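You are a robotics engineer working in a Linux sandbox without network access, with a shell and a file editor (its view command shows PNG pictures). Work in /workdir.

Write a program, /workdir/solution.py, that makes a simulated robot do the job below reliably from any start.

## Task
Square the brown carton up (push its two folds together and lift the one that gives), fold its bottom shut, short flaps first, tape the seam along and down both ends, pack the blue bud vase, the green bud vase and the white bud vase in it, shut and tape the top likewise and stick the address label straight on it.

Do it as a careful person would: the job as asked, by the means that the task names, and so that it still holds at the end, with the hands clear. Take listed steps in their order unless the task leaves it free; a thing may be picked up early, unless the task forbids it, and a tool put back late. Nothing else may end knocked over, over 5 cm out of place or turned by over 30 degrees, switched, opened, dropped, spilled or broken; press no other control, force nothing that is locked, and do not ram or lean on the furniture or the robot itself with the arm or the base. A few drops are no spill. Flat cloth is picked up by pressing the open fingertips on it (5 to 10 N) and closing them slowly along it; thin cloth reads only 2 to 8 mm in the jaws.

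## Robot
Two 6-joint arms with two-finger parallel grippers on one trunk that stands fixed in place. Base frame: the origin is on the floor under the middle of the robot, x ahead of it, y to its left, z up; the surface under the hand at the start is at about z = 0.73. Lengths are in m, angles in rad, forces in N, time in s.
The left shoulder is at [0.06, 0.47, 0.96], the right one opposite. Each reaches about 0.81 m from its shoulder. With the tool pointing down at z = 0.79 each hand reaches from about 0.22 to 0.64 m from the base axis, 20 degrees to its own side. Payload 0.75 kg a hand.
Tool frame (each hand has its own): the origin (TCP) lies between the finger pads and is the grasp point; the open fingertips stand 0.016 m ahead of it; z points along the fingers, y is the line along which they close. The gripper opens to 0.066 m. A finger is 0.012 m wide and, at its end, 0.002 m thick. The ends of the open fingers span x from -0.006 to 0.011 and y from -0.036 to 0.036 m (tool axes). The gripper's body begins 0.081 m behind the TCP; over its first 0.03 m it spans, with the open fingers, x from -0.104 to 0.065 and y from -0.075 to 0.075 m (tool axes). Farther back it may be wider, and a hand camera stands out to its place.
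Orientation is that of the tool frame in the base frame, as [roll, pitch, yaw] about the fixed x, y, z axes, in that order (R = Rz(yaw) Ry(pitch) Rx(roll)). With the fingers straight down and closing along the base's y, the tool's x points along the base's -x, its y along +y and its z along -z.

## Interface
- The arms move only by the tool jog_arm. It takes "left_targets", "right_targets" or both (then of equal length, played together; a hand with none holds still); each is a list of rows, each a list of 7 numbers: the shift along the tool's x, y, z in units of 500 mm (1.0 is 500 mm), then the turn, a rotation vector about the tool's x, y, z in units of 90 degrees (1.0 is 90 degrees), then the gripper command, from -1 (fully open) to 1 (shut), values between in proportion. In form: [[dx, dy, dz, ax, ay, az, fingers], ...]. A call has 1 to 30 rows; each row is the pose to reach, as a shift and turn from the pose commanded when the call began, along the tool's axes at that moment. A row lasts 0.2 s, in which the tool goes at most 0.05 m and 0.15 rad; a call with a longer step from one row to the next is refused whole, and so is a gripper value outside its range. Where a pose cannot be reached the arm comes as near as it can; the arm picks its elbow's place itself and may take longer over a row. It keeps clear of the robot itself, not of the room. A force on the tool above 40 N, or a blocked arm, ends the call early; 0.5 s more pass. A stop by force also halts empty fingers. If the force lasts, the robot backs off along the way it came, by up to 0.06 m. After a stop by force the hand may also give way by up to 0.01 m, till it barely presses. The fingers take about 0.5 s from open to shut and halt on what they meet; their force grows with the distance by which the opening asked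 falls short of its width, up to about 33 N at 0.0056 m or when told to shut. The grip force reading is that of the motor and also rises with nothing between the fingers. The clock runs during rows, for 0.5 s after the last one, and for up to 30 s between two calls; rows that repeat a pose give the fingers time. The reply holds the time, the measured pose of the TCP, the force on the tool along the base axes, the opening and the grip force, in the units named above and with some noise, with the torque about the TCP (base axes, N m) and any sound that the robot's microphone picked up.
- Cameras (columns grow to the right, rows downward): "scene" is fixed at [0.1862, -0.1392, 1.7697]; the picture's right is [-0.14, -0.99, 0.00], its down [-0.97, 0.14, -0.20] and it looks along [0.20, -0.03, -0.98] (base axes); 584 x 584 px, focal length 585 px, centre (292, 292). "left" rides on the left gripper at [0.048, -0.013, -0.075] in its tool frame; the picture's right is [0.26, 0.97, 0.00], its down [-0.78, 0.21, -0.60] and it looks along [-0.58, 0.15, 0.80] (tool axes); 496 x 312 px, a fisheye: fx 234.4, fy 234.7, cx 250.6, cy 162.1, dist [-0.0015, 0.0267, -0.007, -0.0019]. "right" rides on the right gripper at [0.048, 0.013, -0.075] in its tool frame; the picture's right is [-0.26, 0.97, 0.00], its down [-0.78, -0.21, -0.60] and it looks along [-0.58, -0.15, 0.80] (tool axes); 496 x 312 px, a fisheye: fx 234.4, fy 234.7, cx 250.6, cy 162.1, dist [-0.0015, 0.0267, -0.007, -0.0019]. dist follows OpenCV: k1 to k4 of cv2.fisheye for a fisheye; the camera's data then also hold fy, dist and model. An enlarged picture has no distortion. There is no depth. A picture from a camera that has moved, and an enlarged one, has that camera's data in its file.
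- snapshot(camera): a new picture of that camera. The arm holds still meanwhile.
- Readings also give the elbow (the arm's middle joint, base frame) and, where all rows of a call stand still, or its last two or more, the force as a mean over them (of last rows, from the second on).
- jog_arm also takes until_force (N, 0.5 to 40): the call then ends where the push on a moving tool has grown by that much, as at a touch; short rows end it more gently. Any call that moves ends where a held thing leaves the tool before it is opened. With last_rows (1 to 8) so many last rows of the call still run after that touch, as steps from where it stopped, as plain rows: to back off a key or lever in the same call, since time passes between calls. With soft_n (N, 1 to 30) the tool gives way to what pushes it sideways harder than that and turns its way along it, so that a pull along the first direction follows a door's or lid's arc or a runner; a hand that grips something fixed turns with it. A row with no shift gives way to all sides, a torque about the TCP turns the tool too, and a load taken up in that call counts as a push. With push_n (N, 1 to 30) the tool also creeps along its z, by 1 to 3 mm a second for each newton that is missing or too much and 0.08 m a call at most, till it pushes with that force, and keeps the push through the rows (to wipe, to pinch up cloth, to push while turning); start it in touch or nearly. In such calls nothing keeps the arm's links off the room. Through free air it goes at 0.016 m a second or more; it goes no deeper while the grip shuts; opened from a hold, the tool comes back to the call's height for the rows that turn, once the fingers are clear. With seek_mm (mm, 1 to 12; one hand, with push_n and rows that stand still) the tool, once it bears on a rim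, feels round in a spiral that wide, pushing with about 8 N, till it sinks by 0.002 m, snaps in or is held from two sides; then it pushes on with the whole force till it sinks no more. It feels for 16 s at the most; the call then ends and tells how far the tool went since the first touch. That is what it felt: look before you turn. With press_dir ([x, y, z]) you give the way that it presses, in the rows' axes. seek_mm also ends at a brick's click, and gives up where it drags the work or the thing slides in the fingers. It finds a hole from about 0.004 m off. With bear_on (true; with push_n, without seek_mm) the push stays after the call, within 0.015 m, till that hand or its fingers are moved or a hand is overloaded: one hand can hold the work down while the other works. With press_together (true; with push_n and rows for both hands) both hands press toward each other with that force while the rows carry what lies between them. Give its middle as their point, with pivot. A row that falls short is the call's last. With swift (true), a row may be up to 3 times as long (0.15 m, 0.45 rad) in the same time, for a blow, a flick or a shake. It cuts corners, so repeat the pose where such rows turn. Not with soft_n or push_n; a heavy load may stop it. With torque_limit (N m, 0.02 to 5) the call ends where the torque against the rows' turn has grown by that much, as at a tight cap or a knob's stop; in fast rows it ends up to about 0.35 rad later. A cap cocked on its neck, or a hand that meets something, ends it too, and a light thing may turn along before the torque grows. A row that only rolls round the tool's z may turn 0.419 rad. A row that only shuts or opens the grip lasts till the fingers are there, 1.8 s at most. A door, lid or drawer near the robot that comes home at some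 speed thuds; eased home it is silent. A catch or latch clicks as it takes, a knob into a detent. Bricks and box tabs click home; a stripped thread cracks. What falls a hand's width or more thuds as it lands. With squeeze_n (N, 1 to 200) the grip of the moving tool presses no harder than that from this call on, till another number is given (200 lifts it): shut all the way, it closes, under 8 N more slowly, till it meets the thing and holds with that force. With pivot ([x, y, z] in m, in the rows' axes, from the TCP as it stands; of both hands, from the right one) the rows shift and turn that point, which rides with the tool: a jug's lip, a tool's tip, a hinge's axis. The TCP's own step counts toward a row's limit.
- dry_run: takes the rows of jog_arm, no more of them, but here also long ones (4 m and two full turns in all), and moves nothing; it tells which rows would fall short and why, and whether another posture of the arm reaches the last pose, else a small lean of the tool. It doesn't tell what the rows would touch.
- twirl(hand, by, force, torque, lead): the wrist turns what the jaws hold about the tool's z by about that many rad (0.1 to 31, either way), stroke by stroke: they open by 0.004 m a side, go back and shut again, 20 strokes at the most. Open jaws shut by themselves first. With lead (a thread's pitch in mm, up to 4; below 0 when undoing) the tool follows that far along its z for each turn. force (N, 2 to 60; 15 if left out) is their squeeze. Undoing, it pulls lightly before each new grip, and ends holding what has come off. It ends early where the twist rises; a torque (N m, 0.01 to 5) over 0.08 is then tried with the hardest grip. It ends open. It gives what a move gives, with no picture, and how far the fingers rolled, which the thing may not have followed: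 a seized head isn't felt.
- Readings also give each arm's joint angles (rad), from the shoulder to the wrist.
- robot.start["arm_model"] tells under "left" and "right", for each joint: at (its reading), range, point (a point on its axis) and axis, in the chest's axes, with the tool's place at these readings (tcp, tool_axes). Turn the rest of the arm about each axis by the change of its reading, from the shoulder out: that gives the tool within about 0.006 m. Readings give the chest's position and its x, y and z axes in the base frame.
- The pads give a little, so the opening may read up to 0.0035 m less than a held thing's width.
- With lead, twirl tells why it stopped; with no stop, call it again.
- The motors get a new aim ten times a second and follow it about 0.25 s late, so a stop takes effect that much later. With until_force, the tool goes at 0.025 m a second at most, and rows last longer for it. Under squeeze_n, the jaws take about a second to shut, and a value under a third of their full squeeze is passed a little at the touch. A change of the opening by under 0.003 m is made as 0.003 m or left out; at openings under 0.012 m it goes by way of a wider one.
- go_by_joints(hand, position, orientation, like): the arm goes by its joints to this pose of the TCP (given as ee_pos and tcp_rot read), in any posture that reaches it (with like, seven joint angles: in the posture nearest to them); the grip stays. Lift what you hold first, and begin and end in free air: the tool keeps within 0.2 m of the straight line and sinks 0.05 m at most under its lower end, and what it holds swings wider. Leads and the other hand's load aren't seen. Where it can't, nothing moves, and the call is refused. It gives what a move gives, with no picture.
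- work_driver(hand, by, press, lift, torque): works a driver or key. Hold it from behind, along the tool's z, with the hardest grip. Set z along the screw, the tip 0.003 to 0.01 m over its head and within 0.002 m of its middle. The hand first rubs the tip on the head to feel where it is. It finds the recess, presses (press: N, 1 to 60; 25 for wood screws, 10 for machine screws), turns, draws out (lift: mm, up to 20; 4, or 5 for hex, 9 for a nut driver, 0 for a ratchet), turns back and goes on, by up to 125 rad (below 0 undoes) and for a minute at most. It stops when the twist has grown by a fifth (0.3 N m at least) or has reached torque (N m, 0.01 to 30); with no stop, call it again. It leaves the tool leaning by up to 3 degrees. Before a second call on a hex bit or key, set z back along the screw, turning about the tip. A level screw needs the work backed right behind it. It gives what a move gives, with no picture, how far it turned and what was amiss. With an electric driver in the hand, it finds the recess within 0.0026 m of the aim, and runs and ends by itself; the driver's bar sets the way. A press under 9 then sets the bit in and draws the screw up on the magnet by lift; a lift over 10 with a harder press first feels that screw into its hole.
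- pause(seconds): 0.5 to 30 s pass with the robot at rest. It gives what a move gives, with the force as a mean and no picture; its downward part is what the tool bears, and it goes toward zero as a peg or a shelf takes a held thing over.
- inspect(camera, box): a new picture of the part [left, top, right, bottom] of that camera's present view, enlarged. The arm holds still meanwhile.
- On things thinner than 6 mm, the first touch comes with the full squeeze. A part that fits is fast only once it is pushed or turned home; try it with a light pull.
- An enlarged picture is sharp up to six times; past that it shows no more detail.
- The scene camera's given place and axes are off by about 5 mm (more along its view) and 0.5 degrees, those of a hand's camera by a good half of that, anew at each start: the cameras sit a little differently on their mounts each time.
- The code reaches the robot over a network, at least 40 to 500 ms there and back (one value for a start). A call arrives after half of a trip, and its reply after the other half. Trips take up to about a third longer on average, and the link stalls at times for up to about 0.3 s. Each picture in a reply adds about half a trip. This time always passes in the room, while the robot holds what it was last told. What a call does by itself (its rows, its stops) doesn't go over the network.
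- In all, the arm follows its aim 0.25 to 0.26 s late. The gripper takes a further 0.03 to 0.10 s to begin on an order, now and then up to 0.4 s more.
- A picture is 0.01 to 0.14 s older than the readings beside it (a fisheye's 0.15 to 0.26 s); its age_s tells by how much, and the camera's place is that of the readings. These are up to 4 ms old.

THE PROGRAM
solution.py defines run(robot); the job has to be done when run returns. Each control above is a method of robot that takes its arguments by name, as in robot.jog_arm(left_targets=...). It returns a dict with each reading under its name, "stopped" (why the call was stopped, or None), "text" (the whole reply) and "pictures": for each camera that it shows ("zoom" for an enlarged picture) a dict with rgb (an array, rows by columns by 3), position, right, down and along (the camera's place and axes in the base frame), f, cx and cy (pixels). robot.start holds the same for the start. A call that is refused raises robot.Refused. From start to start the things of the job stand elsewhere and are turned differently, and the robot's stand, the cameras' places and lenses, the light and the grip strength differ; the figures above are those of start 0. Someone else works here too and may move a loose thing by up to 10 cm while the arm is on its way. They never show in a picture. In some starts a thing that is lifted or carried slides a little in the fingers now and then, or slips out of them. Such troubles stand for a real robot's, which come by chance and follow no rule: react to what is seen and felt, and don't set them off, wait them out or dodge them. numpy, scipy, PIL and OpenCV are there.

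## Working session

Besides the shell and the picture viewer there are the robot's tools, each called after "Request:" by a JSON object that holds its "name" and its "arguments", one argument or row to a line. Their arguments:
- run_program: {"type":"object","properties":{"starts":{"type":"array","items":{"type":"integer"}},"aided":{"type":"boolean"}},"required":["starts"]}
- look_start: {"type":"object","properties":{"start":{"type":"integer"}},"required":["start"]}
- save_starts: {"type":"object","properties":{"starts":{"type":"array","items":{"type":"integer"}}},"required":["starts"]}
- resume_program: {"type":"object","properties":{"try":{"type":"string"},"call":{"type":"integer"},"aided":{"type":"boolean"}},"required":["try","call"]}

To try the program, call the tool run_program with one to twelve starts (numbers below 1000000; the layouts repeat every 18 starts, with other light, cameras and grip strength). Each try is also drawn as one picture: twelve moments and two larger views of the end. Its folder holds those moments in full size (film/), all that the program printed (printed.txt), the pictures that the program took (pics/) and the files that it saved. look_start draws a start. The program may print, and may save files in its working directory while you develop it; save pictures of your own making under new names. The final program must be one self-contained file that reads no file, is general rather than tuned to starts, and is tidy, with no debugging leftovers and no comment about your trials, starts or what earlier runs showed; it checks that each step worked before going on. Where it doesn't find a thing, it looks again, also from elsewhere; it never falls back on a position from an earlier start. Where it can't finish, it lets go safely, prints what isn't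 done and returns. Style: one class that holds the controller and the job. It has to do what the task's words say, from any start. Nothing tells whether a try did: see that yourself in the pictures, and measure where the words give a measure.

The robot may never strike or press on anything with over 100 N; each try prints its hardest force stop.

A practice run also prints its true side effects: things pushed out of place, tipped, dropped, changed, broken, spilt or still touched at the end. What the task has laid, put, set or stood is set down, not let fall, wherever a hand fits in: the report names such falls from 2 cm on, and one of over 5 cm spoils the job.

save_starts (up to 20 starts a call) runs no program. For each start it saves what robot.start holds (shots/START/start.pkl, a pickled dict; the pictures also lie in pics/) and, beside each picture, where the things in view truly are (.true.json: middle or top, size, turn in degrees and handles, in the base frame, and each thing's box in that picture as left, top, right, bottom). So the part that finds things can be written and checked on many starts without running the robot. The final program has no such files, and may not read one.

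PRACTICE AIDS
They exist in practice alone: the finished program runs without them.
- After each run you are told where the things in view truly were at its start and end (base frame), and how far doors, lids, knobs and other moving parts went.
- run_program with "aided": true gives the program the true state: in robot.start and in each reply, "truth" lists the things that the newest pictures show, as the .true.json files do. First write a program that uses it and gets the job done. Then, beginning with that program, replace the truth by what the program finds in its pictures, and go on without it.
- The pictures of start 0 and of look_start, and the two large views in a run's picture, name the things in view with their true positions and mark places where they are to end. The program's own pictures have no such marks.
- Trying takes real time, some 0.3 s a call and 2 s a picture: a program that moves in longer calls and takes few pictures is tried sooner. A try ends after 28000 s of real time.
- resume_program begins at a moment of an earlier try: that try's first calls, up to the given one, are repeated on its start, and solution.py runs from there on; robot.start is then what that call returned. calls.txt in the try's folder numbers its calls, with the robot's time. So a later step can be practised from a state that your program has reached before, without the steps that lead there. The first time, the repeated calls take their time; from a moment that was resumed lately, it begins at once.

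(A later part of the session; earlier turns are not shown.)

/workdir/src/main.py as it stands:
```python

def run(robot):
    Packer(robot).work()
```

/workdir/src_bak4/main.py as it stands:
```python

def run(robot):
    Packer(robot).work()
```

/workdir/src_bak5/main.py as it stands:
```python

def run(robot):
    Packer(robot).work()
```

```bash
cd /workdir; wc -l src/[0-9]_*.py src/main.py src/dev.py
```

```text
   289 src/1_base.py
   127 src/2_models.py
   223 src/3_vision.py
    49 src/4_calibration.py
   387 src/5_moves.py
   279 src/6_control.py
   209 src/7_find.py
   608 src/8_stages.py
   138 src/9_job.py
     3 src/main.py
   144 src/dev.py
  2456 total
```

```bash
cd /workdir/src; cat 5_moves.py 6_control.py
```

```text
# ---------------------------------------------------------------- the room, and hand poses for the steps

TABLE_BLOCK = (pose([0.6, 0, TABLE - 0.1]), np.array([0.45, 1.5, 0.1]))
EASEL = (pose([0.736, 0, 0.837], spin(1, 29 * DEG)), np.array([0.05, 1.5, 0.15]))
# The robot's platform and the arms' feet, with the distance that it keeps from them.
BODY = [(pose([-0.03, 0, 0.7]), np.array([0.218, 0.62, 0.116])),
        (pose([0.06, 0.47, 0.87]), np.array([0.075, 0.075, 0.1])),
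        (pose([0.06, -0.47, 0.87]), np.array([0.075, 0.075, 0.1]))]
PARK = {side: postures(side, pose(SHOULDER[side] + 0.25 * toward(SIGN[side] * 1.1) + 0.04 * Z,
                                  tool(SIGN[side] * 1.1, 90)))[0] for side in SIDES}


def viewpoints(side, target, distance, pitches):
    """Easy postures in which a hand's camera has a point in the free upper part of its picture, from farther if need be."""
    found = []
    for stretch, drop in ((1, 0), (1.15, 7), (1.3, 15), (1.45, 22)):
        sight = MOUNT[side] + stretch * distance * unit([-0.36, -0.09 * SIGN[side], 0.93])
        for turn, pitch, roll in itertools.product(range(-60, 61, 20), pitches, range(-135, 181, 45)):
            R = tool(bearing(target - SHOULDER[side]) + turn * DEG, pitch - drop, roll)
            found += [q for q in postures(side, pose(target - R @ sight, R))[:1] if ease(q) > 0.15 and abs(q[3]) < 1.7]
        if len(found) > 30:
            break
    return np.array(found).reshape(-1, 6)


def spare(points, blocks):
    return min(block_distance(block, points).min() for block in blocks)


def leeway(side, poses, opening, blocks):
    """How much an arm has to spare along poses, among the blocks and in its joints (a radian counts as 0.1 m)."""
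    qs = easiest(side, poses)
    if qs is None:
        return -1.0
    return min(0.1 * ease(qs), room(side, qs, blocks, hand_points(side, opening)).min())


def best_of(candidates, margins):
    """The candidate whose least margin is the greatest, and that margin."""
    best = (None, -np.inf)
    for candidate in candidates:
        least = np.inf
        for margin in margins(candidate):
            least = min(least, margin)
            if least <= best[1]:
                break
        else:
            best = (candidate, least)
    return best


# Squaring. The floor frame lies on the table under the lower long wall; x runs from the left fold to the right one.

def floor_frame(place):
    skew = place[3] if len(place) > 3 else FLAT_SKEW
    return level(*(place[:2] - HALF_W * np.cos(skew) * toward(place[2])[:2]), TABLE, place[2])


def skewed(place, skew):
    """The place (x, y, yaw, skew) that a lying carton has when it is opened so far."""
    return np.array([*apply(floor_frame(place), HALF_W * np.cos(skew) * X)[:2], place[2], skew])


def backstop(roll, u, height, pitch=56):
    """The shut left hand behind the left fold."""
    return tip_at([u, 0, height], tool(0, pitch, roll), 0.002)


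def backstop_way(G, roll):
    return [G @ backstop(roll, *spot) for spot in ((-0.112, 0.1), (-0.115, 0), (-0.1, 0), (-0.106, 0.011, 46), (-0.125, 0.1))]


def lifter(u, height, pitch=72):
    """The open right hand with its lower fingertip at the right fold."""
    return tip_at([u, 0, height], tool(np.pi, pitch, 90), 0.002, -WIDE / 2)


def raising(degrees, pitch=72):
    """The right hand on the arc that the right fold takes as the carton opens."""
    radius = 2 * HALF_W - np.interp(degrees, [2, 20], [0, 0.001])
    height = np.interp(degrees, [2, 20], [0.005, CARD]) + radius * np.sin(degrees * DEG)
    return lifter(0.0985 + radius * np.cos(degrees * DEG), height, pitch)


def bending(degrees, gap=0.0):
    """Past square the fold would bite the finger in it, so the other finger goes on, on the upper wall."""
    spot = [0.033 + 2 * HALF_W * np.cos(degrees * DEG), 0, 2 * CARD + 2 * HALF_W * np.sin(degrees * DEG) + gap]
    return tip_at(spot, tool(np.pi, 96, 90), 0.002, WIDE / 2)


def raising_push(degrees):
    """The push on that fold: against the creases, and along the wall so that the carton neither tips nor slides off."""
    c, s = np.cos(degrees * DEG), np.sin(degrees * DEG)
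    across = np.interp(degrees, [2, 25, 70, 128, 135], [0, 3, 5, 6, 8])
    along = np.interp(degrees, [2, 6, 25, 45, 75, 88, 100, 120], [9, 16, 15, 11, 7, 22, 22, 9])
    return across * np.array([-s, 0, c]) - along * np.array([c, 0, s])


def holding(roll, degrees):
    """The left hand's pose and push while the carton opens; it leans back to keep clear of the rising wall."""
    part = np.interp(degrees, [50, 90], [0, 1])
    return (backstop(roll, -0.1015 - 0.003 * part, 0.002 + 0.009 * part, 56 - 10 * part), np.array([4, 0, -1]))


def dragging(place, height):
    """The open right hand upright on the flat carton."""
    return level(*place[:2], TABLE, place[2]) @ tip_at([0.025, 0, height], tool(np.pi / 2, 90))


def dragging_way(place, site):
    """That hand's poses and pushes. The carton turns with it only while it slides, so it also runs in small circles."""
    parts = np.linspace(0, 1, 13 + int(abs(site[2] - place[2]) / (1.3 * DEG)))[:, None]
    phase = np.arange(len(parts))[:, None] * np.pi / 4
    radius = min(0.007, 0.05 * abs(site[2] - place[2])) * np.minimum(1, np.minimum(phase, phase[::-1]) / np.pi)
    places = place + np.minimum(1.15 * parts, 1) * (site - place) + radius * (np.cos(phase) * X + np.sin(phase) * Y)
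    pulls = 2.5 * unit(np.diff(places, axis=0) * [1, 1, 0])
    return [(dragging(spot, 0.0095), pull - 6 * Z) for spot, pull in zip(places[1:], pulls)]


def pushing_way(board, turn, distance, pitch, roll):
    """The open right hand's poses to slide the board along one of its axes: down before it (three), along, and away."""
    way = toward(board[2] + turn * np.pi / 2)
    edge, R = [*board[:2], TABLE + 0.009] - way * BOARD_HALF[turn % 2], tool(bearing(way), pitch, roll)
    spots = ((-0.02, 0.07), (-0.015, 0.02), (-0.012, 0), (distance, 0), (distance - 0.01, 0.003), (-0.005, 0.09))
    return [tip_at(edge + way * along + up * Z, R, 0.007 if roll else -0.001) for along, up in spots]


def plan_push(flat, board, distance, fixed, vases):
    """The best way (turn, pitch, roll) to slide the board so far to the left, and the margin that squaring then has."""
    def margins(push):
        poses = pushing_way(board, push[0], distance, *push[1:])
        yield 0.015 - 0.0001 * abs(push[1] - 58) - 0.00001 * push[2]
        yield leeway('right', poses, WIDE, fixed)
        yield leeway('right', poses[:3], WIDE, vases)

    best = (None, -np.inf)
    for turn in range(4):
        slide = distance * toward(board[2] + turn * np.pi / 2)
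        slid = [(shifted(T, slide), half) for T, half in board_blocks(board) + vases]
        if slide[1] > 0.4 * distance and spare(apply(slid[0][0], BOARD_POINTS), fixed) > 0.005:
            push, margin = best_of(itertools.product([turn], (58, 50, 65, 72), (0, 180)), margins)
            if margin > 0.002:
                best = max(best, (push, plan_squaring(flat, fixed + slid)[1]), key=lambda pair: pair[1])
    return best


def pinching(hinge, heading, pitch, roll=-90, skew=0):
    """The right hand on a long flap that points toward it. Askew, the hand turns in its pads' plane."""
    R = tool(heading, pitch, roll)
    return tip_at(hinge - R[:, 2] * 0.022, R @ spin(1, skew * DEG), 0)


def standing_way(tube, frame, roll, skew):
    """That hand's poses on the way to the lying carton's upper flap (four), till the carton stands in a frame, and away."""
    hinge = apply(lying(*tube), [HALF_W * np.cos(tube[3]), HALF_W * np.sin(tube[3]) + CARD / 2, LONG_H])
    end = apply(frame, [0, -HALF_W - CARD / 2, LONG_H - 0.0005])
    heading, turned, top = tube[2] + np.pi / 2, bearing(-frame[:3, 1]), max(end[2], 0.86) + 0.073
    back = 0.05 * toward(heading)
    spots = [(hinge + offset, heading, 30) for offset in (0.06 * Z - back, -0.008 * Z - back, -0.008 * Z, 0 * Z)]
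    spots += [([*hinge[:2], top], heading, 70), ([*end[:2], top], turned, 97), (end, turned, 95), (end + 0.09 * Z, turned, 85)]
    return [pinching(*spot, roll, skew) for spot in spots]


OPENING_POSES = [lifter(0.255, 0), *map(raising, (20, 45, 70, 90)), *map(bending, (90, 112, 135))]
FLAT_POINTS = grid(np.linspace(-0.165, 0.165, 12), np.linspace(-0.114, 0.114, 9), [0.006])
BOARD_POINTS = grid(*[np.linspace(-1, 1, 11)] * 2, [0]) * BOARD_HALF
LEANING_POINTS = grid(np.linspace(0, 0.13, 8), np.linspace(-0.114, 0.114, 11), [0]) @ spin(1, 136 * DEG) + [-0.103, 0, 0]


def squaring_margins(place, site, blocks):
    """Yields the margins (m) that dragging the flat carton from its place to a site and squaring it there would have."""
    G = floor_frame(site)
    yield 0.03 - 0.01 * norm(site[:2] - place[:2]) - 0.002 * abs(site[2] - place[2])
    flat = apply(level(*site[:2], TABLE, site[2]), FLAT_POINTS)
    yield min(flat[:, 0].min() - 0.2, apply(G, [[-0.115, 0, 0], [0.25, 0, 0]])[:, 0].min() - 0.28)
    yield spare(np.vstack([flat, apply(G, LEANING_POINTS)]), blocks)
    yield max(leeway('left', backstop_way(G, roll), 0, blocks) for roll in (-90, 90))
    yield leeway('right', [G @ T for T in OPENING_POSES], WIDE, blocks)
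    hinge, heading = apply(G, [0, -LONG_H, 0.135]), site[2] + np.pi / 2
    yield leeway('right', [pinching(hinge - toward(heading) * back, heading, 30) for back in (0.05, 0)], WIDE, blocks)
    way = [spare(apply(level(*p[:2], TABLE, p[2]), FLAT_POINTS), blocks) for p in np.linspace(place, site, 6)]
    yield min(way) if min(way) < way[0] - 0.002 else np.inf


def best_site(ranges, favourite, margins):
    """The site (x, y, yaw) with the best margins, on a grid and then on a finer one round its best."""
    sites = grid(*ranges)
    site, _ = best_of(sites[np.argsort(norm((sites - favourite) * [1, 1, 0.1]))], margins)
    return best_of(site + grid(*[np.array([0, -1, 1, -2, 2]) * (values[1] - values[0]) / 3 for values in ranges]), margins)


def plan_squaring(place, blocks):
    ranges = np.arange(0.34, 0.48, 0.018), np.arange(-0.36, -0.15, 0.018), np.arange(-105, -49, 9) * DEG
    return best_site(ranges, [0.39, -0.28, -1.35], lambda site: squaring_margins(place, site, blocks))




# Flaps, tape and turning over; all in the frame of the standing carton. A waypoint is a pose and a push.

NEAR, FRONT, FAR, BACK = range(4)
STRADDLE, TWO_TIPS, CLAMP = 0.034, 0.05, 7
WORK_SITE = np.array([0.4, -0.19, 147 * DEG])


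def on_flap(flap, degrees, radius, gap):
    """A spot over a flap's outer face, and the push there that bends the flap so far."""
    out, c, s = toward(flap * np.pi / 2), np.cos(degrees * DEG), np.sin(degrees * DEG)
    half, height, width = (HALF_W, LONG_H, 1) if flap % 2 else (HALF_L, SHORT_H, 0.45)
    face, moment = out * c + Z * s, width * np.interp(degrees, [-30, 0, 25, 90, 135], [-0.22, 0, 0.21, 0.35, 0.45])
    spot = out * (half + CARD / 2) + Z * height + (Z * c - out * s) * radius + face * (CARD / 2 + gap)
    return spot, -face * moment / radius


def spreading(side, degrees):
    """A half open hand astride a long flap, its inner finger on the flap."""
    flap, R = (BACK, tool(np.pi, 45)) if side == 'left' else (FRONT, tool(0, 70))
    spot, push = on_flap(flap, degrees, 0.047, -CARD)
    return tip_at(spot + 0.03 * X, R, y=-STRADDLE / 2), push * (degrees < 0)


def folding_short(side, degrees, gap=0.0):
    flap, R = (NEAR, tool(np.pi, 40)) if side == 'left' else (FAR, tool(0, np.interp(degrees, [0, 90], [62, 85]), 90))
    spot, push = on_flap(flap, degrees, 0.045, gap + 0.0025)
    return tip_at(spot, R), push


def tucking(flap, x, depth, force=0, opening=0.052):
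    """The right hand upright astride an end wall, its inner fingertip on the short flap so far from the middle."""
    return tip_at(toward(flap * np.pi / 2) * (x + opening / 2) + [0, -0.002, SHORT_H - depth], tool(0, 90, 90)), -Z * force


def folding_long(side, degrees, gap=0.0):
    flap, R = (BACK, tool(135 * DEG, 40)) if side == 'left' else (FRONT, tool(-90 * DEG, 33))
    spot, push = on_flap(flap, degrees, 0.05, gap + 0.003)
    return tip_at(spot + 0.02 * X, R), push


def holding_down(opening, roll, force, gap=0.0):
    """The left hand with one fingertip on the shut back flap; opened and rolled level, the other is on the front flap."""
    return tip_at([0.02, -0.017, LONG_H + CARD / 2 + gap], tool(135 * DEG, 40, roll), 0.007, opening / 2), -Z * force


def holding_aside(y, gap=0.0, down=0, along=0):
    """The left hand with both fingertips on the back flap, lying low so that the tape gun can pass."""
    return tip_at([0.03, y, LONG_H + CARD / 2 + gap], tool(120 * DEG, 30), 0.007), along * X - down * Z


def clamping(side, y, z, gap=0.0, force=0):
    """A shut hand on an end wall."""
    R = tool(-192 * DEG, 48) if side == 'left' else tool(-28 * DEG, 48)
    return tip_at([-SIGN[side] * (HALF_L + CARD + gap), y, z], R, -0.001), SIGN[side] * force * X


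def laid(site):
    """The place of a carton that has been laid on its back wall from a site."""
    return np.array([*apply(standing(site, False), -0.032 * Y)[:2], site[2] - np.pi, np.pi / 2])


def towing_way(box, site, upright, flap, roll, skew):
    """A hand's poses to pinch an upright long flap, to draw the carton by it to a site, and away."""
    hinge = toward(flap * np.pi / 2) * (HALF_W + CARD / 2) + LONG_H * Z
    hand = pinching(hinge, flap * np.pi / 2, 90 - box[4 + flap] / DEG, roll, skew)
    way = [standing(place, upright) @ hand for place in np.linspace(box[:3], site, 6)]
    return [raised(way[0], 0.06), *way, raised(way[-1], 0.06)]


GUN_GRASP, GUN_OPENING = pose([-0.185, 0.0335, -0.009], tool(0, 51, 180)), 0.053
GUN_POINTS = np.vstack([drum(GUN_HUB, (0.055, -0.028), (0.055, 0.028))[::2], grid((0.012, -0.03), (-0.012, 0.03), (-0.028, 0.028)),
                        grid((-0.2, -0.25, -0.3), (0.022, 0.045), (-0.015, 0.015))])
# Where the roller's axis is when it touches an end wall or the top, and how low on a wall the tape ends.
ROLLER_OUT, ROLLER_UP, LEG = HALF_L + CARD + 0.012, CARD / 2 + 0.012, -0.044


def gun_at(x, height, degrees, y=0.0):
    """The upright gun, its roller so high above the long hinges and its handle so far above the way ahead."""
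    nose = -np.cos(degrees * DEG) * X - np.sin(degrees * DEG) * Z
    return pose([x, y, LONG_H + height], np.column_stack([nose, np.cross(Y, nose), Y]))


TAPE_WAY = [gun_at(-0.135, 0.05, 100, 0.06), gun_at(-0.14, LEG, 122), gun_at(-0.1, 0.014, 85), gun_at(-0.04, 0.014, 85),
            gun_at(0.02, 0.014, 83), gun_at(0.06, 0.014, 70), gun_at(0.1, 0.014, 55), gun_at(0.14, LEG, 28)]
CARTON_ROOM = np.vstack([grid(np.linspace(-0.105, 0.105, 7), (-half, half), [height - LONG_H])
                         for half, height in ((0.07, 0.004), (0.08, 0.04), (0.1, 0.075))])
WORK_POSES = {'left': [[spreading('left', 18), spreading('left', -28)],
                       [folding_short('left', 0, 0.03), folding_short('left', 95)],
                       [folding_long('left', -10, 0.02), folding_long('left', 90), holding_down(TWO_TIPS, 0, 0), holding_aside(-0.028)],
< truncated lines 288-394 >
... the pose sent for it.
Order = namedtuple('Order', 'aim sense push sent')
COLOURS = ('blue', 'green', 'white')
# The angles that the short and the long flaps may have: open, sprung back or shut.
FLAP_STATES = ((0, 0), (55, 0), (86, 0), (88, 55), (90, 90))
BOARD_SLIDE = 0.041
NO_PUSH = np.zeros(3)
# What a hand holds: its name, mass, centre of weight and outer points, and the hand's pose in that thing's frame.
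Load = namedtuple('Load', 'name mass centre points grasp')
NO_LOAD = Load(None, 0.0, np.zeros(3), np.zeros((0, 3)), np.eye(4))


class Packer:
    def __init__(self, robot):
        self.robot = robot
        self.q, self.opening, self.heard = {}, {}, []
        self.read(robot.start)
        self.errors = np.zeros(len(ERROR_SPREAD))
        self.order = {side: Order(q, np.zeros(6), NO_PUSH, forward(side, q)) for side, q in self.q.items()}
        self.leads = {side: np.zeros((2, 6)) for side in SIDES}
        self.grip = {side: WIDE for side in SIDES}
        self.load = {side: NO_LOAD for side in SIDES}
        self.whites = {camera: [] for camera in ERRORS}
        self.scene = None
        self.blocks = {'robot': BODY, 'easel': [EASEL], 'unknown': [(pose([0.42, -0.2, TABLE]), np.array([0.2, 0.6, 0.1]))]}
        self.sightings, self.places, self.vases = [], [], {}
        self.tube = self.box = self.board = self.board_home = self.label = self.gun = self.edge = self.site = None
        self.watched = self.peeling = None
        self.lifted = self.upright = self.stands = self.retrying = False

    # ------------------------------------------------------------ moving

    def read(self, reply):
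        for side in SIDES:
            self.q[side] = np.delete(np.array(reply[side + '_joint angles'], float), 2)
            self.opening[side] = reply[side + '_opening']
        self.heard += re.findall(r'heard:.*', reply['text'])
        return reply

    def offsets(self, side):
        return self.errors[ERRORS[side]][:6]

    def at(self, side):
        return forward(side, self.q[side] + self.offsets(side))

    def goal(self, side):
        return forward(side, self.order[side].aim + self.offsets(side))

    def next_order(self, side, last, aim, push):
        """The order that brings the soft joints to an aim, against their friction, the weights and a push."""
        sense = np.clip(last.sense + (aim - last.aim) / 0.002, -1, 1)
        sag, bend = (give(side, aim, force, self.load[side][1:3]) for force in (NO_PUSH, push))
        friction = sense * (JOINT_FRICTION + LOAD_FRICTION * np.abs(sag))
        lead = (self.leads[side][0] * (1 - sense) + self.leads[side][1] * (1 + sense)) / 2
        return Order(aim, sense, push, forward(side, np.clip(aim + bend + friction + lead, JOINT_LOW + 0.01, JOINT_HIGH - 0.01)))

    def learn(self, side, run):
        """Corrects the leads of the joints that have just run through free air."""
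        miss = np.clip(self.order[side].aim - self.q[side], -0.008, 0.008)
        self.leads[side] += 0.6 * miss * np.array([run < -0.005, run > 0.005])

    def send_by_joints(self, side, order):
        reply = self.read(self.robot.go_by_joints(
            hand=side, position=order.sent[:3, 3].tolist(), like=np.insert(order.aim, 2, 0).tolist(),
            orientation=Rotation.from_matrix(order.sent[:3, :3]).as_euler('xyz').tolist()))
        self.order[side] = order
        return reply

    def play(self, orders, grips=(), **options):
        """Plays equally long lists of orders as rows. After a stop both arms take up their orders again, once."""
        done, stops, count = 0, 0, len(next(iter(orders.values())))
        before = dict(self.grip)
        self.grip.update(grips)
        openings = {side: np.linspace(before[side], self.grip[side], count + 1)[1:] for side in orders}
        while done < count:
            rows = {}
            for side in orders:
                steps = [inverse(self.order[side].sent) @ order.sent for order in orders[side][done:done + 30]]
                rows[side + '_targets'] = [[*(D[:3, 3] / 0.5).tolist(), *(rotation_vector(D[:3, :3]) / (90 * DEG)).tolist(),
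                                            1 - 2 * float(opening) / WIDE] for D, opening in zip(steps, openings[side][done:])]
            reply = self.read(self.robot.jog_arm(**rows, **options))
            short = re.search(r'out of reach.*?row (\d+)', reply['text'])
            row = short or re.search(r'in row (\d+)', reply['text'])
            played = max(int(row.group(1)) - 3 if row else 0, 0) if short or reply['stopped'] else 30
            done = min(done + played, count)
            if played:
                self.order.update({side: orders[side][done - 1] for side in orders})
            if short or reply['stopped']:
                stops += 1
                for side in SIDES:
                    self.send_by_joints(side, self.order[side])
            if short:
                self.blocks['robot'] = [(T, half + 0.006) for T, half in self.blocks['robot']]
                raise Trouble('an arm fell short of a pose')
            if stops > 1:
                raise Trouble('an arm was stopped: ' + str(reply['stopped']))

    def glide(self, step=0.03, grips=(), free=False, **paths):
        """Moves the hands in step along straight lines through poses, each alone or paired with a force to push with."""
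        paths = {side: path if isinstance(path, list) else [path] for side, path in paths.items()}
        poses, pushes = {side: [self.goal(side)] for side in paths}, {side: [self.order[side].push] for side in paths}
        for k in range(max(map(len, paths.values()))):
            ends = {side: split(path[min(k, len(path) - 1)]) for side, path in paths.items()}
            count = 1 + int(max(max(*np.divide(apart(poses[side][-1], T), (step, 0.1)), norm(push - pushes[side][-1]) / 5)
                                for side, (T, push) in ends.items()))
            for side, (T, push) in ends.items():
                poses[side] += between(poses[side][-1], T, count)
                pushes[side] += list(np.linspace(pushes[side][-1], push, count + 1)[1:])
        orders = {}
        for side in paths:
            qs = follow(side, self.order[side].aim + self.offsets(side), [within_reach(side, T) for T in poses[side][1:]])
            if qs is None or np.any(qs - self.offsets(side) < JOINT_LOW - 0.1) or np.any(qs - self.offsets(side) > JOINT_HIGH + 0.1):
                raise Trouble(f'the {side} arm cannot reach a pose')
            orders[side] = [self.order[side]]
            for q, push in zip(qs, pushes[side][1:]):
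                orders[side].append(self.next_order(side, orders[side][-1], q - self.offsets(side), push))
        self.play(self.in_short_rows(orders), grips)
        for side in paths if free else ():
            self.learn(side, orders[side][-1].aim - orders[side][max(-4, -len(orders[side]))].aim)

    @staticmethod
    def in_short_rows(orders):
        """The orders after the first, with more between them wherever a row would be too long."""
        rows = {side: [] for side in orders}
        for k in range(1, len(next(iter(orders.values())))):
            steps = [(*apart(way[k - 1].sent, way[k].sent), np.abs(way[k].aim - way[k - 1].aim).max()) for way in orders.values()]
            count = 1 + int(np.divide(steps, (0.048, 0.145, 0.16)).max())
            for side, way in orders.items():
                rows[side] += [way[k]._replace(sent=T) for T in between(way[k - 1].sent, way[k].sent, count)]
        return rows

    def settle(self, step=0.03, grips=(), **paths):
        """Glides through free air and learns from where the joints come to rest."""
        self.glide(step, grips, True, **paths)

    def fingers(self, side, opening, squeeze=200):
        self.grip[side] = opening
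        self.play({side: [self.order[side]] * 2}, squeeze_n=squeeze)

    def hold(self, side, name, mass, centre, points, grasp):
        """Notes that a hand holds a thing, whose centre of weight and outer points are given in its own frame."""
        self.load[side] = Load(name, mass, apply(inverse(grasp), centre), apply(inverse(grasp), points), grasp)
        self.blocks.pop(name, None)

    def let_go(self, side, opening):
        self.load[side] = NO_LOAD
        self.glide(**{side: self.goal(side)})
        self.fingers(side, opening)

    def wait(self, seconds):
        self.read(self.robot.pause(seconds=seconds))

    def obstacles(self, without=()):
        return [block for name, blocks in self.blocks.items() if name not in without for block in blocks]

    def clearances(self, side, qs):
        """Distance of an arm from each obstacle and from the other arm (rows), for postures (columns)."""
        points = np.vstack([hand_points(side, self.grip[side]), self.load[side].points])
        both = [qs if each == side else self.order[each].aim[None] + self.offsets(each) for each in SIDES]
        return np.vstack([room(side, qs, self.obstacles() + [TABLE_BLOCK], points), arm_gap(*both) + 0.01])

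    def route(self, side, start, end):
        """Postures to pass on the way to the end, so that the arm comes no nearer to anything than it must."""
        needed = np.minimum(self.clearances(side, np.array([start, end])).min(axis=1), 0.025)

        def slack(stations):
            qs = np.vstack([np.linspace(a, b, 3 + int(np.abs(b - a).max() / 0.06)) for a, b in zip([start] + stations, stations)])
            return (self.clearances(side, qs).min(axis=1) - needed).min()

        def lifted(q, angle):
            return [np.maximum(q - angle * np.eye(6)[1], JOINT_LOW + 0.1)] if angle else []

        lifts = sorted(itertools.product((0, 0.15, 0.35, 0.6), repeat=2), key=sum)
        best = (-np.inf, None)
        for middle, (first, last) in itertools.product(([], [PARK[side]]), lifts):
            stations = lifted(start, first) + middle + lifted(end, last) + [end]
            best = max(best, (slack(stations), stations), key=lambda pair: pair[0])
            if best[0] > -0.002:
                break
        if best[0] < -0.015:
            raise Trouble(f'the {side} arm finds no free way')
        return best[1]

    def trace(self, side, q):
        """Glides gently to a posture along the way that the joints take."""
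        start = self.order[side].aim + self.offsets(side)
        self.settle(0.04, **{side: list(forward(side, np.linspace(start, q, 2 + int(np.abs(q - start).max() / 0.09))[1:]))})

    def swing(self, side, q, halvings=3):
        """Goes straight by the joints to a posture, in shorter stretches where it is far or the robot refuses."""
        last, reply = self.order[side], None
        if np.abs(q - last.aim).max() < 2.6:
            with suppress(self.robot.Refused):
                reply = self.send_by_joints(side, self.next_order(side, last, q - self.offsets(side), NO_PUSH))
        if reply is None and halvings:
            for stop in ((last.aim + self.offsets(side) + q) / 2, q):
                self.swing(side, stop, halvings - 1)
        elif reply is None:
            self.trace(side, q)
        elif reply['stopped']:
            for each in SIDES:
                self.send_by_joints(each, last if each == side else self.order[each])
            raise Trouble(f'the {side} arm was stopped on its way')
        else:
            self.learn(side, self.order[side].aim - last.aim)

    def ferry(self, side, q):
        """Carries a load to a posture. Rows are gentler, but only the joints' way leads through a straight wrist."""
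        bends = self.order[side].aim[4], q[4]
        if np.prod(bends) > 0 and np.abs(bends).min() > 0.1:
            self.trace(side, q)
        if np.abs(self.q[side] + self.offsets(side) - q).max() > 0.15:
            self.swing(side, q)

    def travel(self, side, q, opening=None):
        if opening is not None and opening != self.grip[side]:
            self.fingers(side, opening)
        for station in self.route(side, self.order[side].aim + self.offsets(side), q):
            (self.ferry if self.load[side].mass else self.swing)(side, station)

    def reach(self, side, poses, opening=None):
        """Travels to the first of some poses, in the posture that suits all of them."""
        qs = easiest(side, [within_reach(side, T) for T in filled(poses)])
        if qs is None or ease(qs) < -0.12:
            raise Trouble(f'the {side} arm cannot reach the work')
        self.travel(side, qs[0], opening)

    def park(self, *sides):
        for side in sides or SIDES:
            self.travel(side, PARK[side] + self.offsets(side))

    # ------------------------------------------------------------ looking

    def developed(self, picture, camera):
        """A picture as a view, with its camera as it was given."""
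        view = dict(picture, camera=camera, q=self.q.get(camera))
        view.update({name: np.array(picture[name], float) for name in ('position', 'right', 'down', 'along')})
        whites = self.whites[camera]
        white = table_colour(view) if len(whites) < (1 if camera == 'scene' else 5) else None
        whites += [] if white is None else [white]
        view['maps'] = tint_maps(view['rgb'], np.median(whites, axis=0) if whites else np.ones(3))
        return view

    def snapshot(self, camera):
        if camera != 'scene':
            self.wait(0.5)
        return self.developed(self.robot.snapshot(camera=camera)['pictures'][camera], camera)

    def zoom(self, centre, half):
        """The scene camera's enlarged view of so much round a point."""
        size = np.array(self.scene['rgb'].shape[1::-1])
        span = min(half * self.scene['f'] / norm(centre - self.scene['position']), size.min() / 2)
        middle = np.clip(project(self.scene, np.asarray(centre)), span, size - span)
        box = [int(v) for v in (*(middle - span), *(middle + span))]
        return self.developed(self.robot.inspect(camera='scene', box=box)['pictures']['zoom'], 'scene')

    def true(self, *views):
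        return [corrected(view, self.errors) for view in views]

    def tour(self, side, target, distance, count, pitches=(40, 55, 70, 85), facing=Z, cone=66):
        """Yields a hand's views of a point, from the nearest good posture on through postures far from each other."""
        qs = viewpoints(side, np.asarray(target), distance, pitches)
        if len(qs):
            sights = unit(apply(forward(side, qs), MOUNT[side][None])[:, 0] - target)
            qs = qs[(self.clearances(side, qs).min(axis=0) > 0.035) & (sights @ facing > np.cos(cone * DEG))]
        weights = np.array([2, 2, 2, 1, 1.5, 0.6])
        gaps = norm((qs - self.q[side]) * weights) if len(qs) else []
        for k in range(min(count, len(qs))):
            q = qs[np.argmax(gaps) if k else np.argmin(gaps)]
            gaps = np.minimum(gaps if k else np.inf, norm((qs - q) * weights))
            self.travel(side, q, None if self.load[side].name else WIDE)
            yield self.snapshot(side)
```

```bash
cd /workdir/src; sed -n 286,387p 5_moves.py; sed -n 1,8p 6_control.py
```

```text
                       [folding_short('left', 0, 0.03), folding_short('left', 95)],
                       [folding_long('left', -10, 0.02), folding_long('left', 90), holding_down(TWO_TIPS, 0, 0), holding_aside(-0.028)],
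                       [clamping('left', 0, 0.08, 0.03), clamping('left', 0, 0.02, 0.025), clamping('left', 0, 0.02)]],
              'right': [[folding_short('right', 0, 0.03), tucking(FAR, 0.07, -0.05), tucking(NEAR, 0.07, 0.035)],
                        [folding_long('right', -10, 0.02), folding_long('right', 90)],
                        [clamping('right', 0, 0.08, 0.03), clamping('right', 0, 0.02, 0.025), clamping('right', 0, 0.02)]]}


def work_margins(site, blocks, edge):
    """Yields the margins (m) that the work on the standing carton would have at a site, with the table's edge at x = edge."""
    frames = [standing(site, upright) for upright in (True, False)]
    yield 0.03 - 0.03 * norm(site[:2] - WORK_SITE[:2]) - 0.005 * abs(site[2] - WORK_SITE[2])
    yield apply(frames[0], [HALF_L, HALF_W, 0])[0] - edge + 0.03
    yield spare(apply(frames[0], CARTON_ROOM), blocks)
    for side in SIDES:
        for k, way in enumerate(WORK_POSES[side], 1):
            for frame in frames[:1] if k == len(WORK_POSES[side]) else frames:
                yield leeway(side, carry(frame, way), STRADDLE, blocks)


def plan_work(blocks, edge):
    ranges = np.arange(0.37, 0.45, 0.015), np.arange(-0.26, -0.15, 0.015), np.arange(130, 165, 6) * DEG
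    return best_site(ranges, WORK_SITE, lambda site: work_margins(site, blocks, edge))


# Vases. A vase's frame lies in its foot, x toward the heading of the hand that holds it.

NECK_OPENING = 0.046
VASE_POINTS = drum(0 * Z, (VASE_RADIUS, 0), (VASE_RADIUS, 0.03))[::2]
# Where the vases go: close round the middle, so that the short flaps can be bent down past them. With each: the hand's
# heading and pitches, for its camera to stay inside the flaps, and the side from which the vase is slid into place.
SLOTS = [((-0.021, 0.034), 90, (80, 72, 64), (0.004, -0.007)), ((-0.021, -0.034), -90, (80, 72, 64), (0.004, 0.004)),
         ((0.024, 0.002), -90, (89,), (0.014, 0))]


def on_neck(pitch, back=0.0):
    R = tool(0, pitch)
    return pose(0.0635 * Z - R @ [0.002, 0, 0.008 + back], R)


def vase_frame(foot, heading):
    return level(*foot, heading)


def best_hold(side, foot, pitches, blocks):
    """The heading and pitch with which a hand best takes or leaves a vase, and the margin that it has."""
    def margins(hold):
        yield 0.03 - 0.004 * abs(wrap(hold[0] - ahead)) - 0.0004 * (pitches[0] - hold[1])
        way = [on_neck(hold[1], 0.06), on_neck(hold[1]), raised(on_neck(hold[1]), 0.035)]
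        yield leeway(side, carry(vase_frame(foot, hold[0]), way), NECK_OPENING, blocks)

    ahead = bearing(foot - SHOULDER[side])
    return best_of([(ahead + turn * DEG, pitch) for pitch in pitches for turn in (0, 20, -20, 45, -45, 80, -80)], margins)


def packing_way(slot, skew):
    """The vase's frames in the carton's frame, from above the flaps down into its slot."""
    (x, y), heading, _, (dx, dy) = slot
    floor, turn = CARD - LONG_H, spin(2, (heading + skew) * DEG)
    lean = -np.sign(x) * np.interp(abs(x + dx), [0.02, 0.04], [4, 10]) * DEG
    return [pose([x + dx, y + dy, floor + up], spin(1, lean) @ turn) for up in (0.185, 0.105, 0.05, 0.009)] + [
        pose([x, y, floor + 0.0015], spin(1, -np.sign(x) * 4 * DEG) @ turn)]


def plan_relay(foot, pitch, pitches, board, edge, blocks):
    """A free spot on the board or the table where the left hand can set a vase down for the right one."""
    def margins(spot):
        yield 0.03 - 0.02 * abs(spot[0] - 0.36) - 0.02 * abs(spot[1])
        inside = -block_distance((board[0], BOARD_HALF + Z), spot)
        yield (inside - 0.012) if inside > 0 else min(-inside - 0.02, spot[0] - edge - 0.02)
        yield spare(spot + 0.02 * Z + VASE_POINTS, blocks) - 0.005
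        yield best_hold('right', spot, pitches, blocks)[1]
        yield best_hold('left', spot, (pitch,), blocks)[1]

    spots = grid(np.arange(0.3, 0.48, 0.015), np.arange(-0.12, 0.1, 0.015), [TABLE])
    spots[block_distance(board, spots + 0.005 * Z) < 0, 2] = BOARD_TOP
    return best_of(spots[np.argsort(norm(spots[:, :2] - [0.36, 0]))], margins)


# The label. Its frame lies in its middle, x toward the end that the left hand does not hold.

LABEL_PLACE = level(0, -0.032, LONG_H + CARD / 2, np.pi)
LABEL_OPENING = 0.022


def on_label(skew, pitch, lean, back=0.0, up=0.0):
    """The left hand on the label's end, while the rest leans on the other end. Askew, the hand turns in its pads' plane."""
    tip = spin(1, lean * DEG) @ (-0.068 * X) + spin(1, pitch * DEG) @ (-0.022 * X) + [LABEL_HALF[0] - back, 0, up]
    return tip_at(tip, tool(0, pitch, -90) @ spin(1, skew * DEG))


def peeling_way(skew):
    return [on_label(skew, 28, *spot) for spot in ((0, 0.042, -0.007), (0, 0.002, -0.007), (0,), (20,), (35,), (35, 0.01, 0.03))]


def sticking_way(skew, pitch):
    return [on_label(skew, pitch, *spot) for spot in ((pitch + 7, 0, 0.03), (pitch + 7,), (25,), (12,), (0,), (0, 0.03, 0.014))]


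def pressing(x, y, gap=0.0, force=0):
    """The shut right hand on the label."""
    return tip_at([x, y, gap], tool(150 * DEG, 66), -0.001), -Z * force
# ---------------------------------------------------------------- controller and job

class Trouble(Exception):
    """A step did not go as planned."""


# What an arm was last told: the joint readings aimed at, the way each joint last ran, the push and the pose sent for it.
Order = namedtuple('Order', 'aim sense push sent')
```

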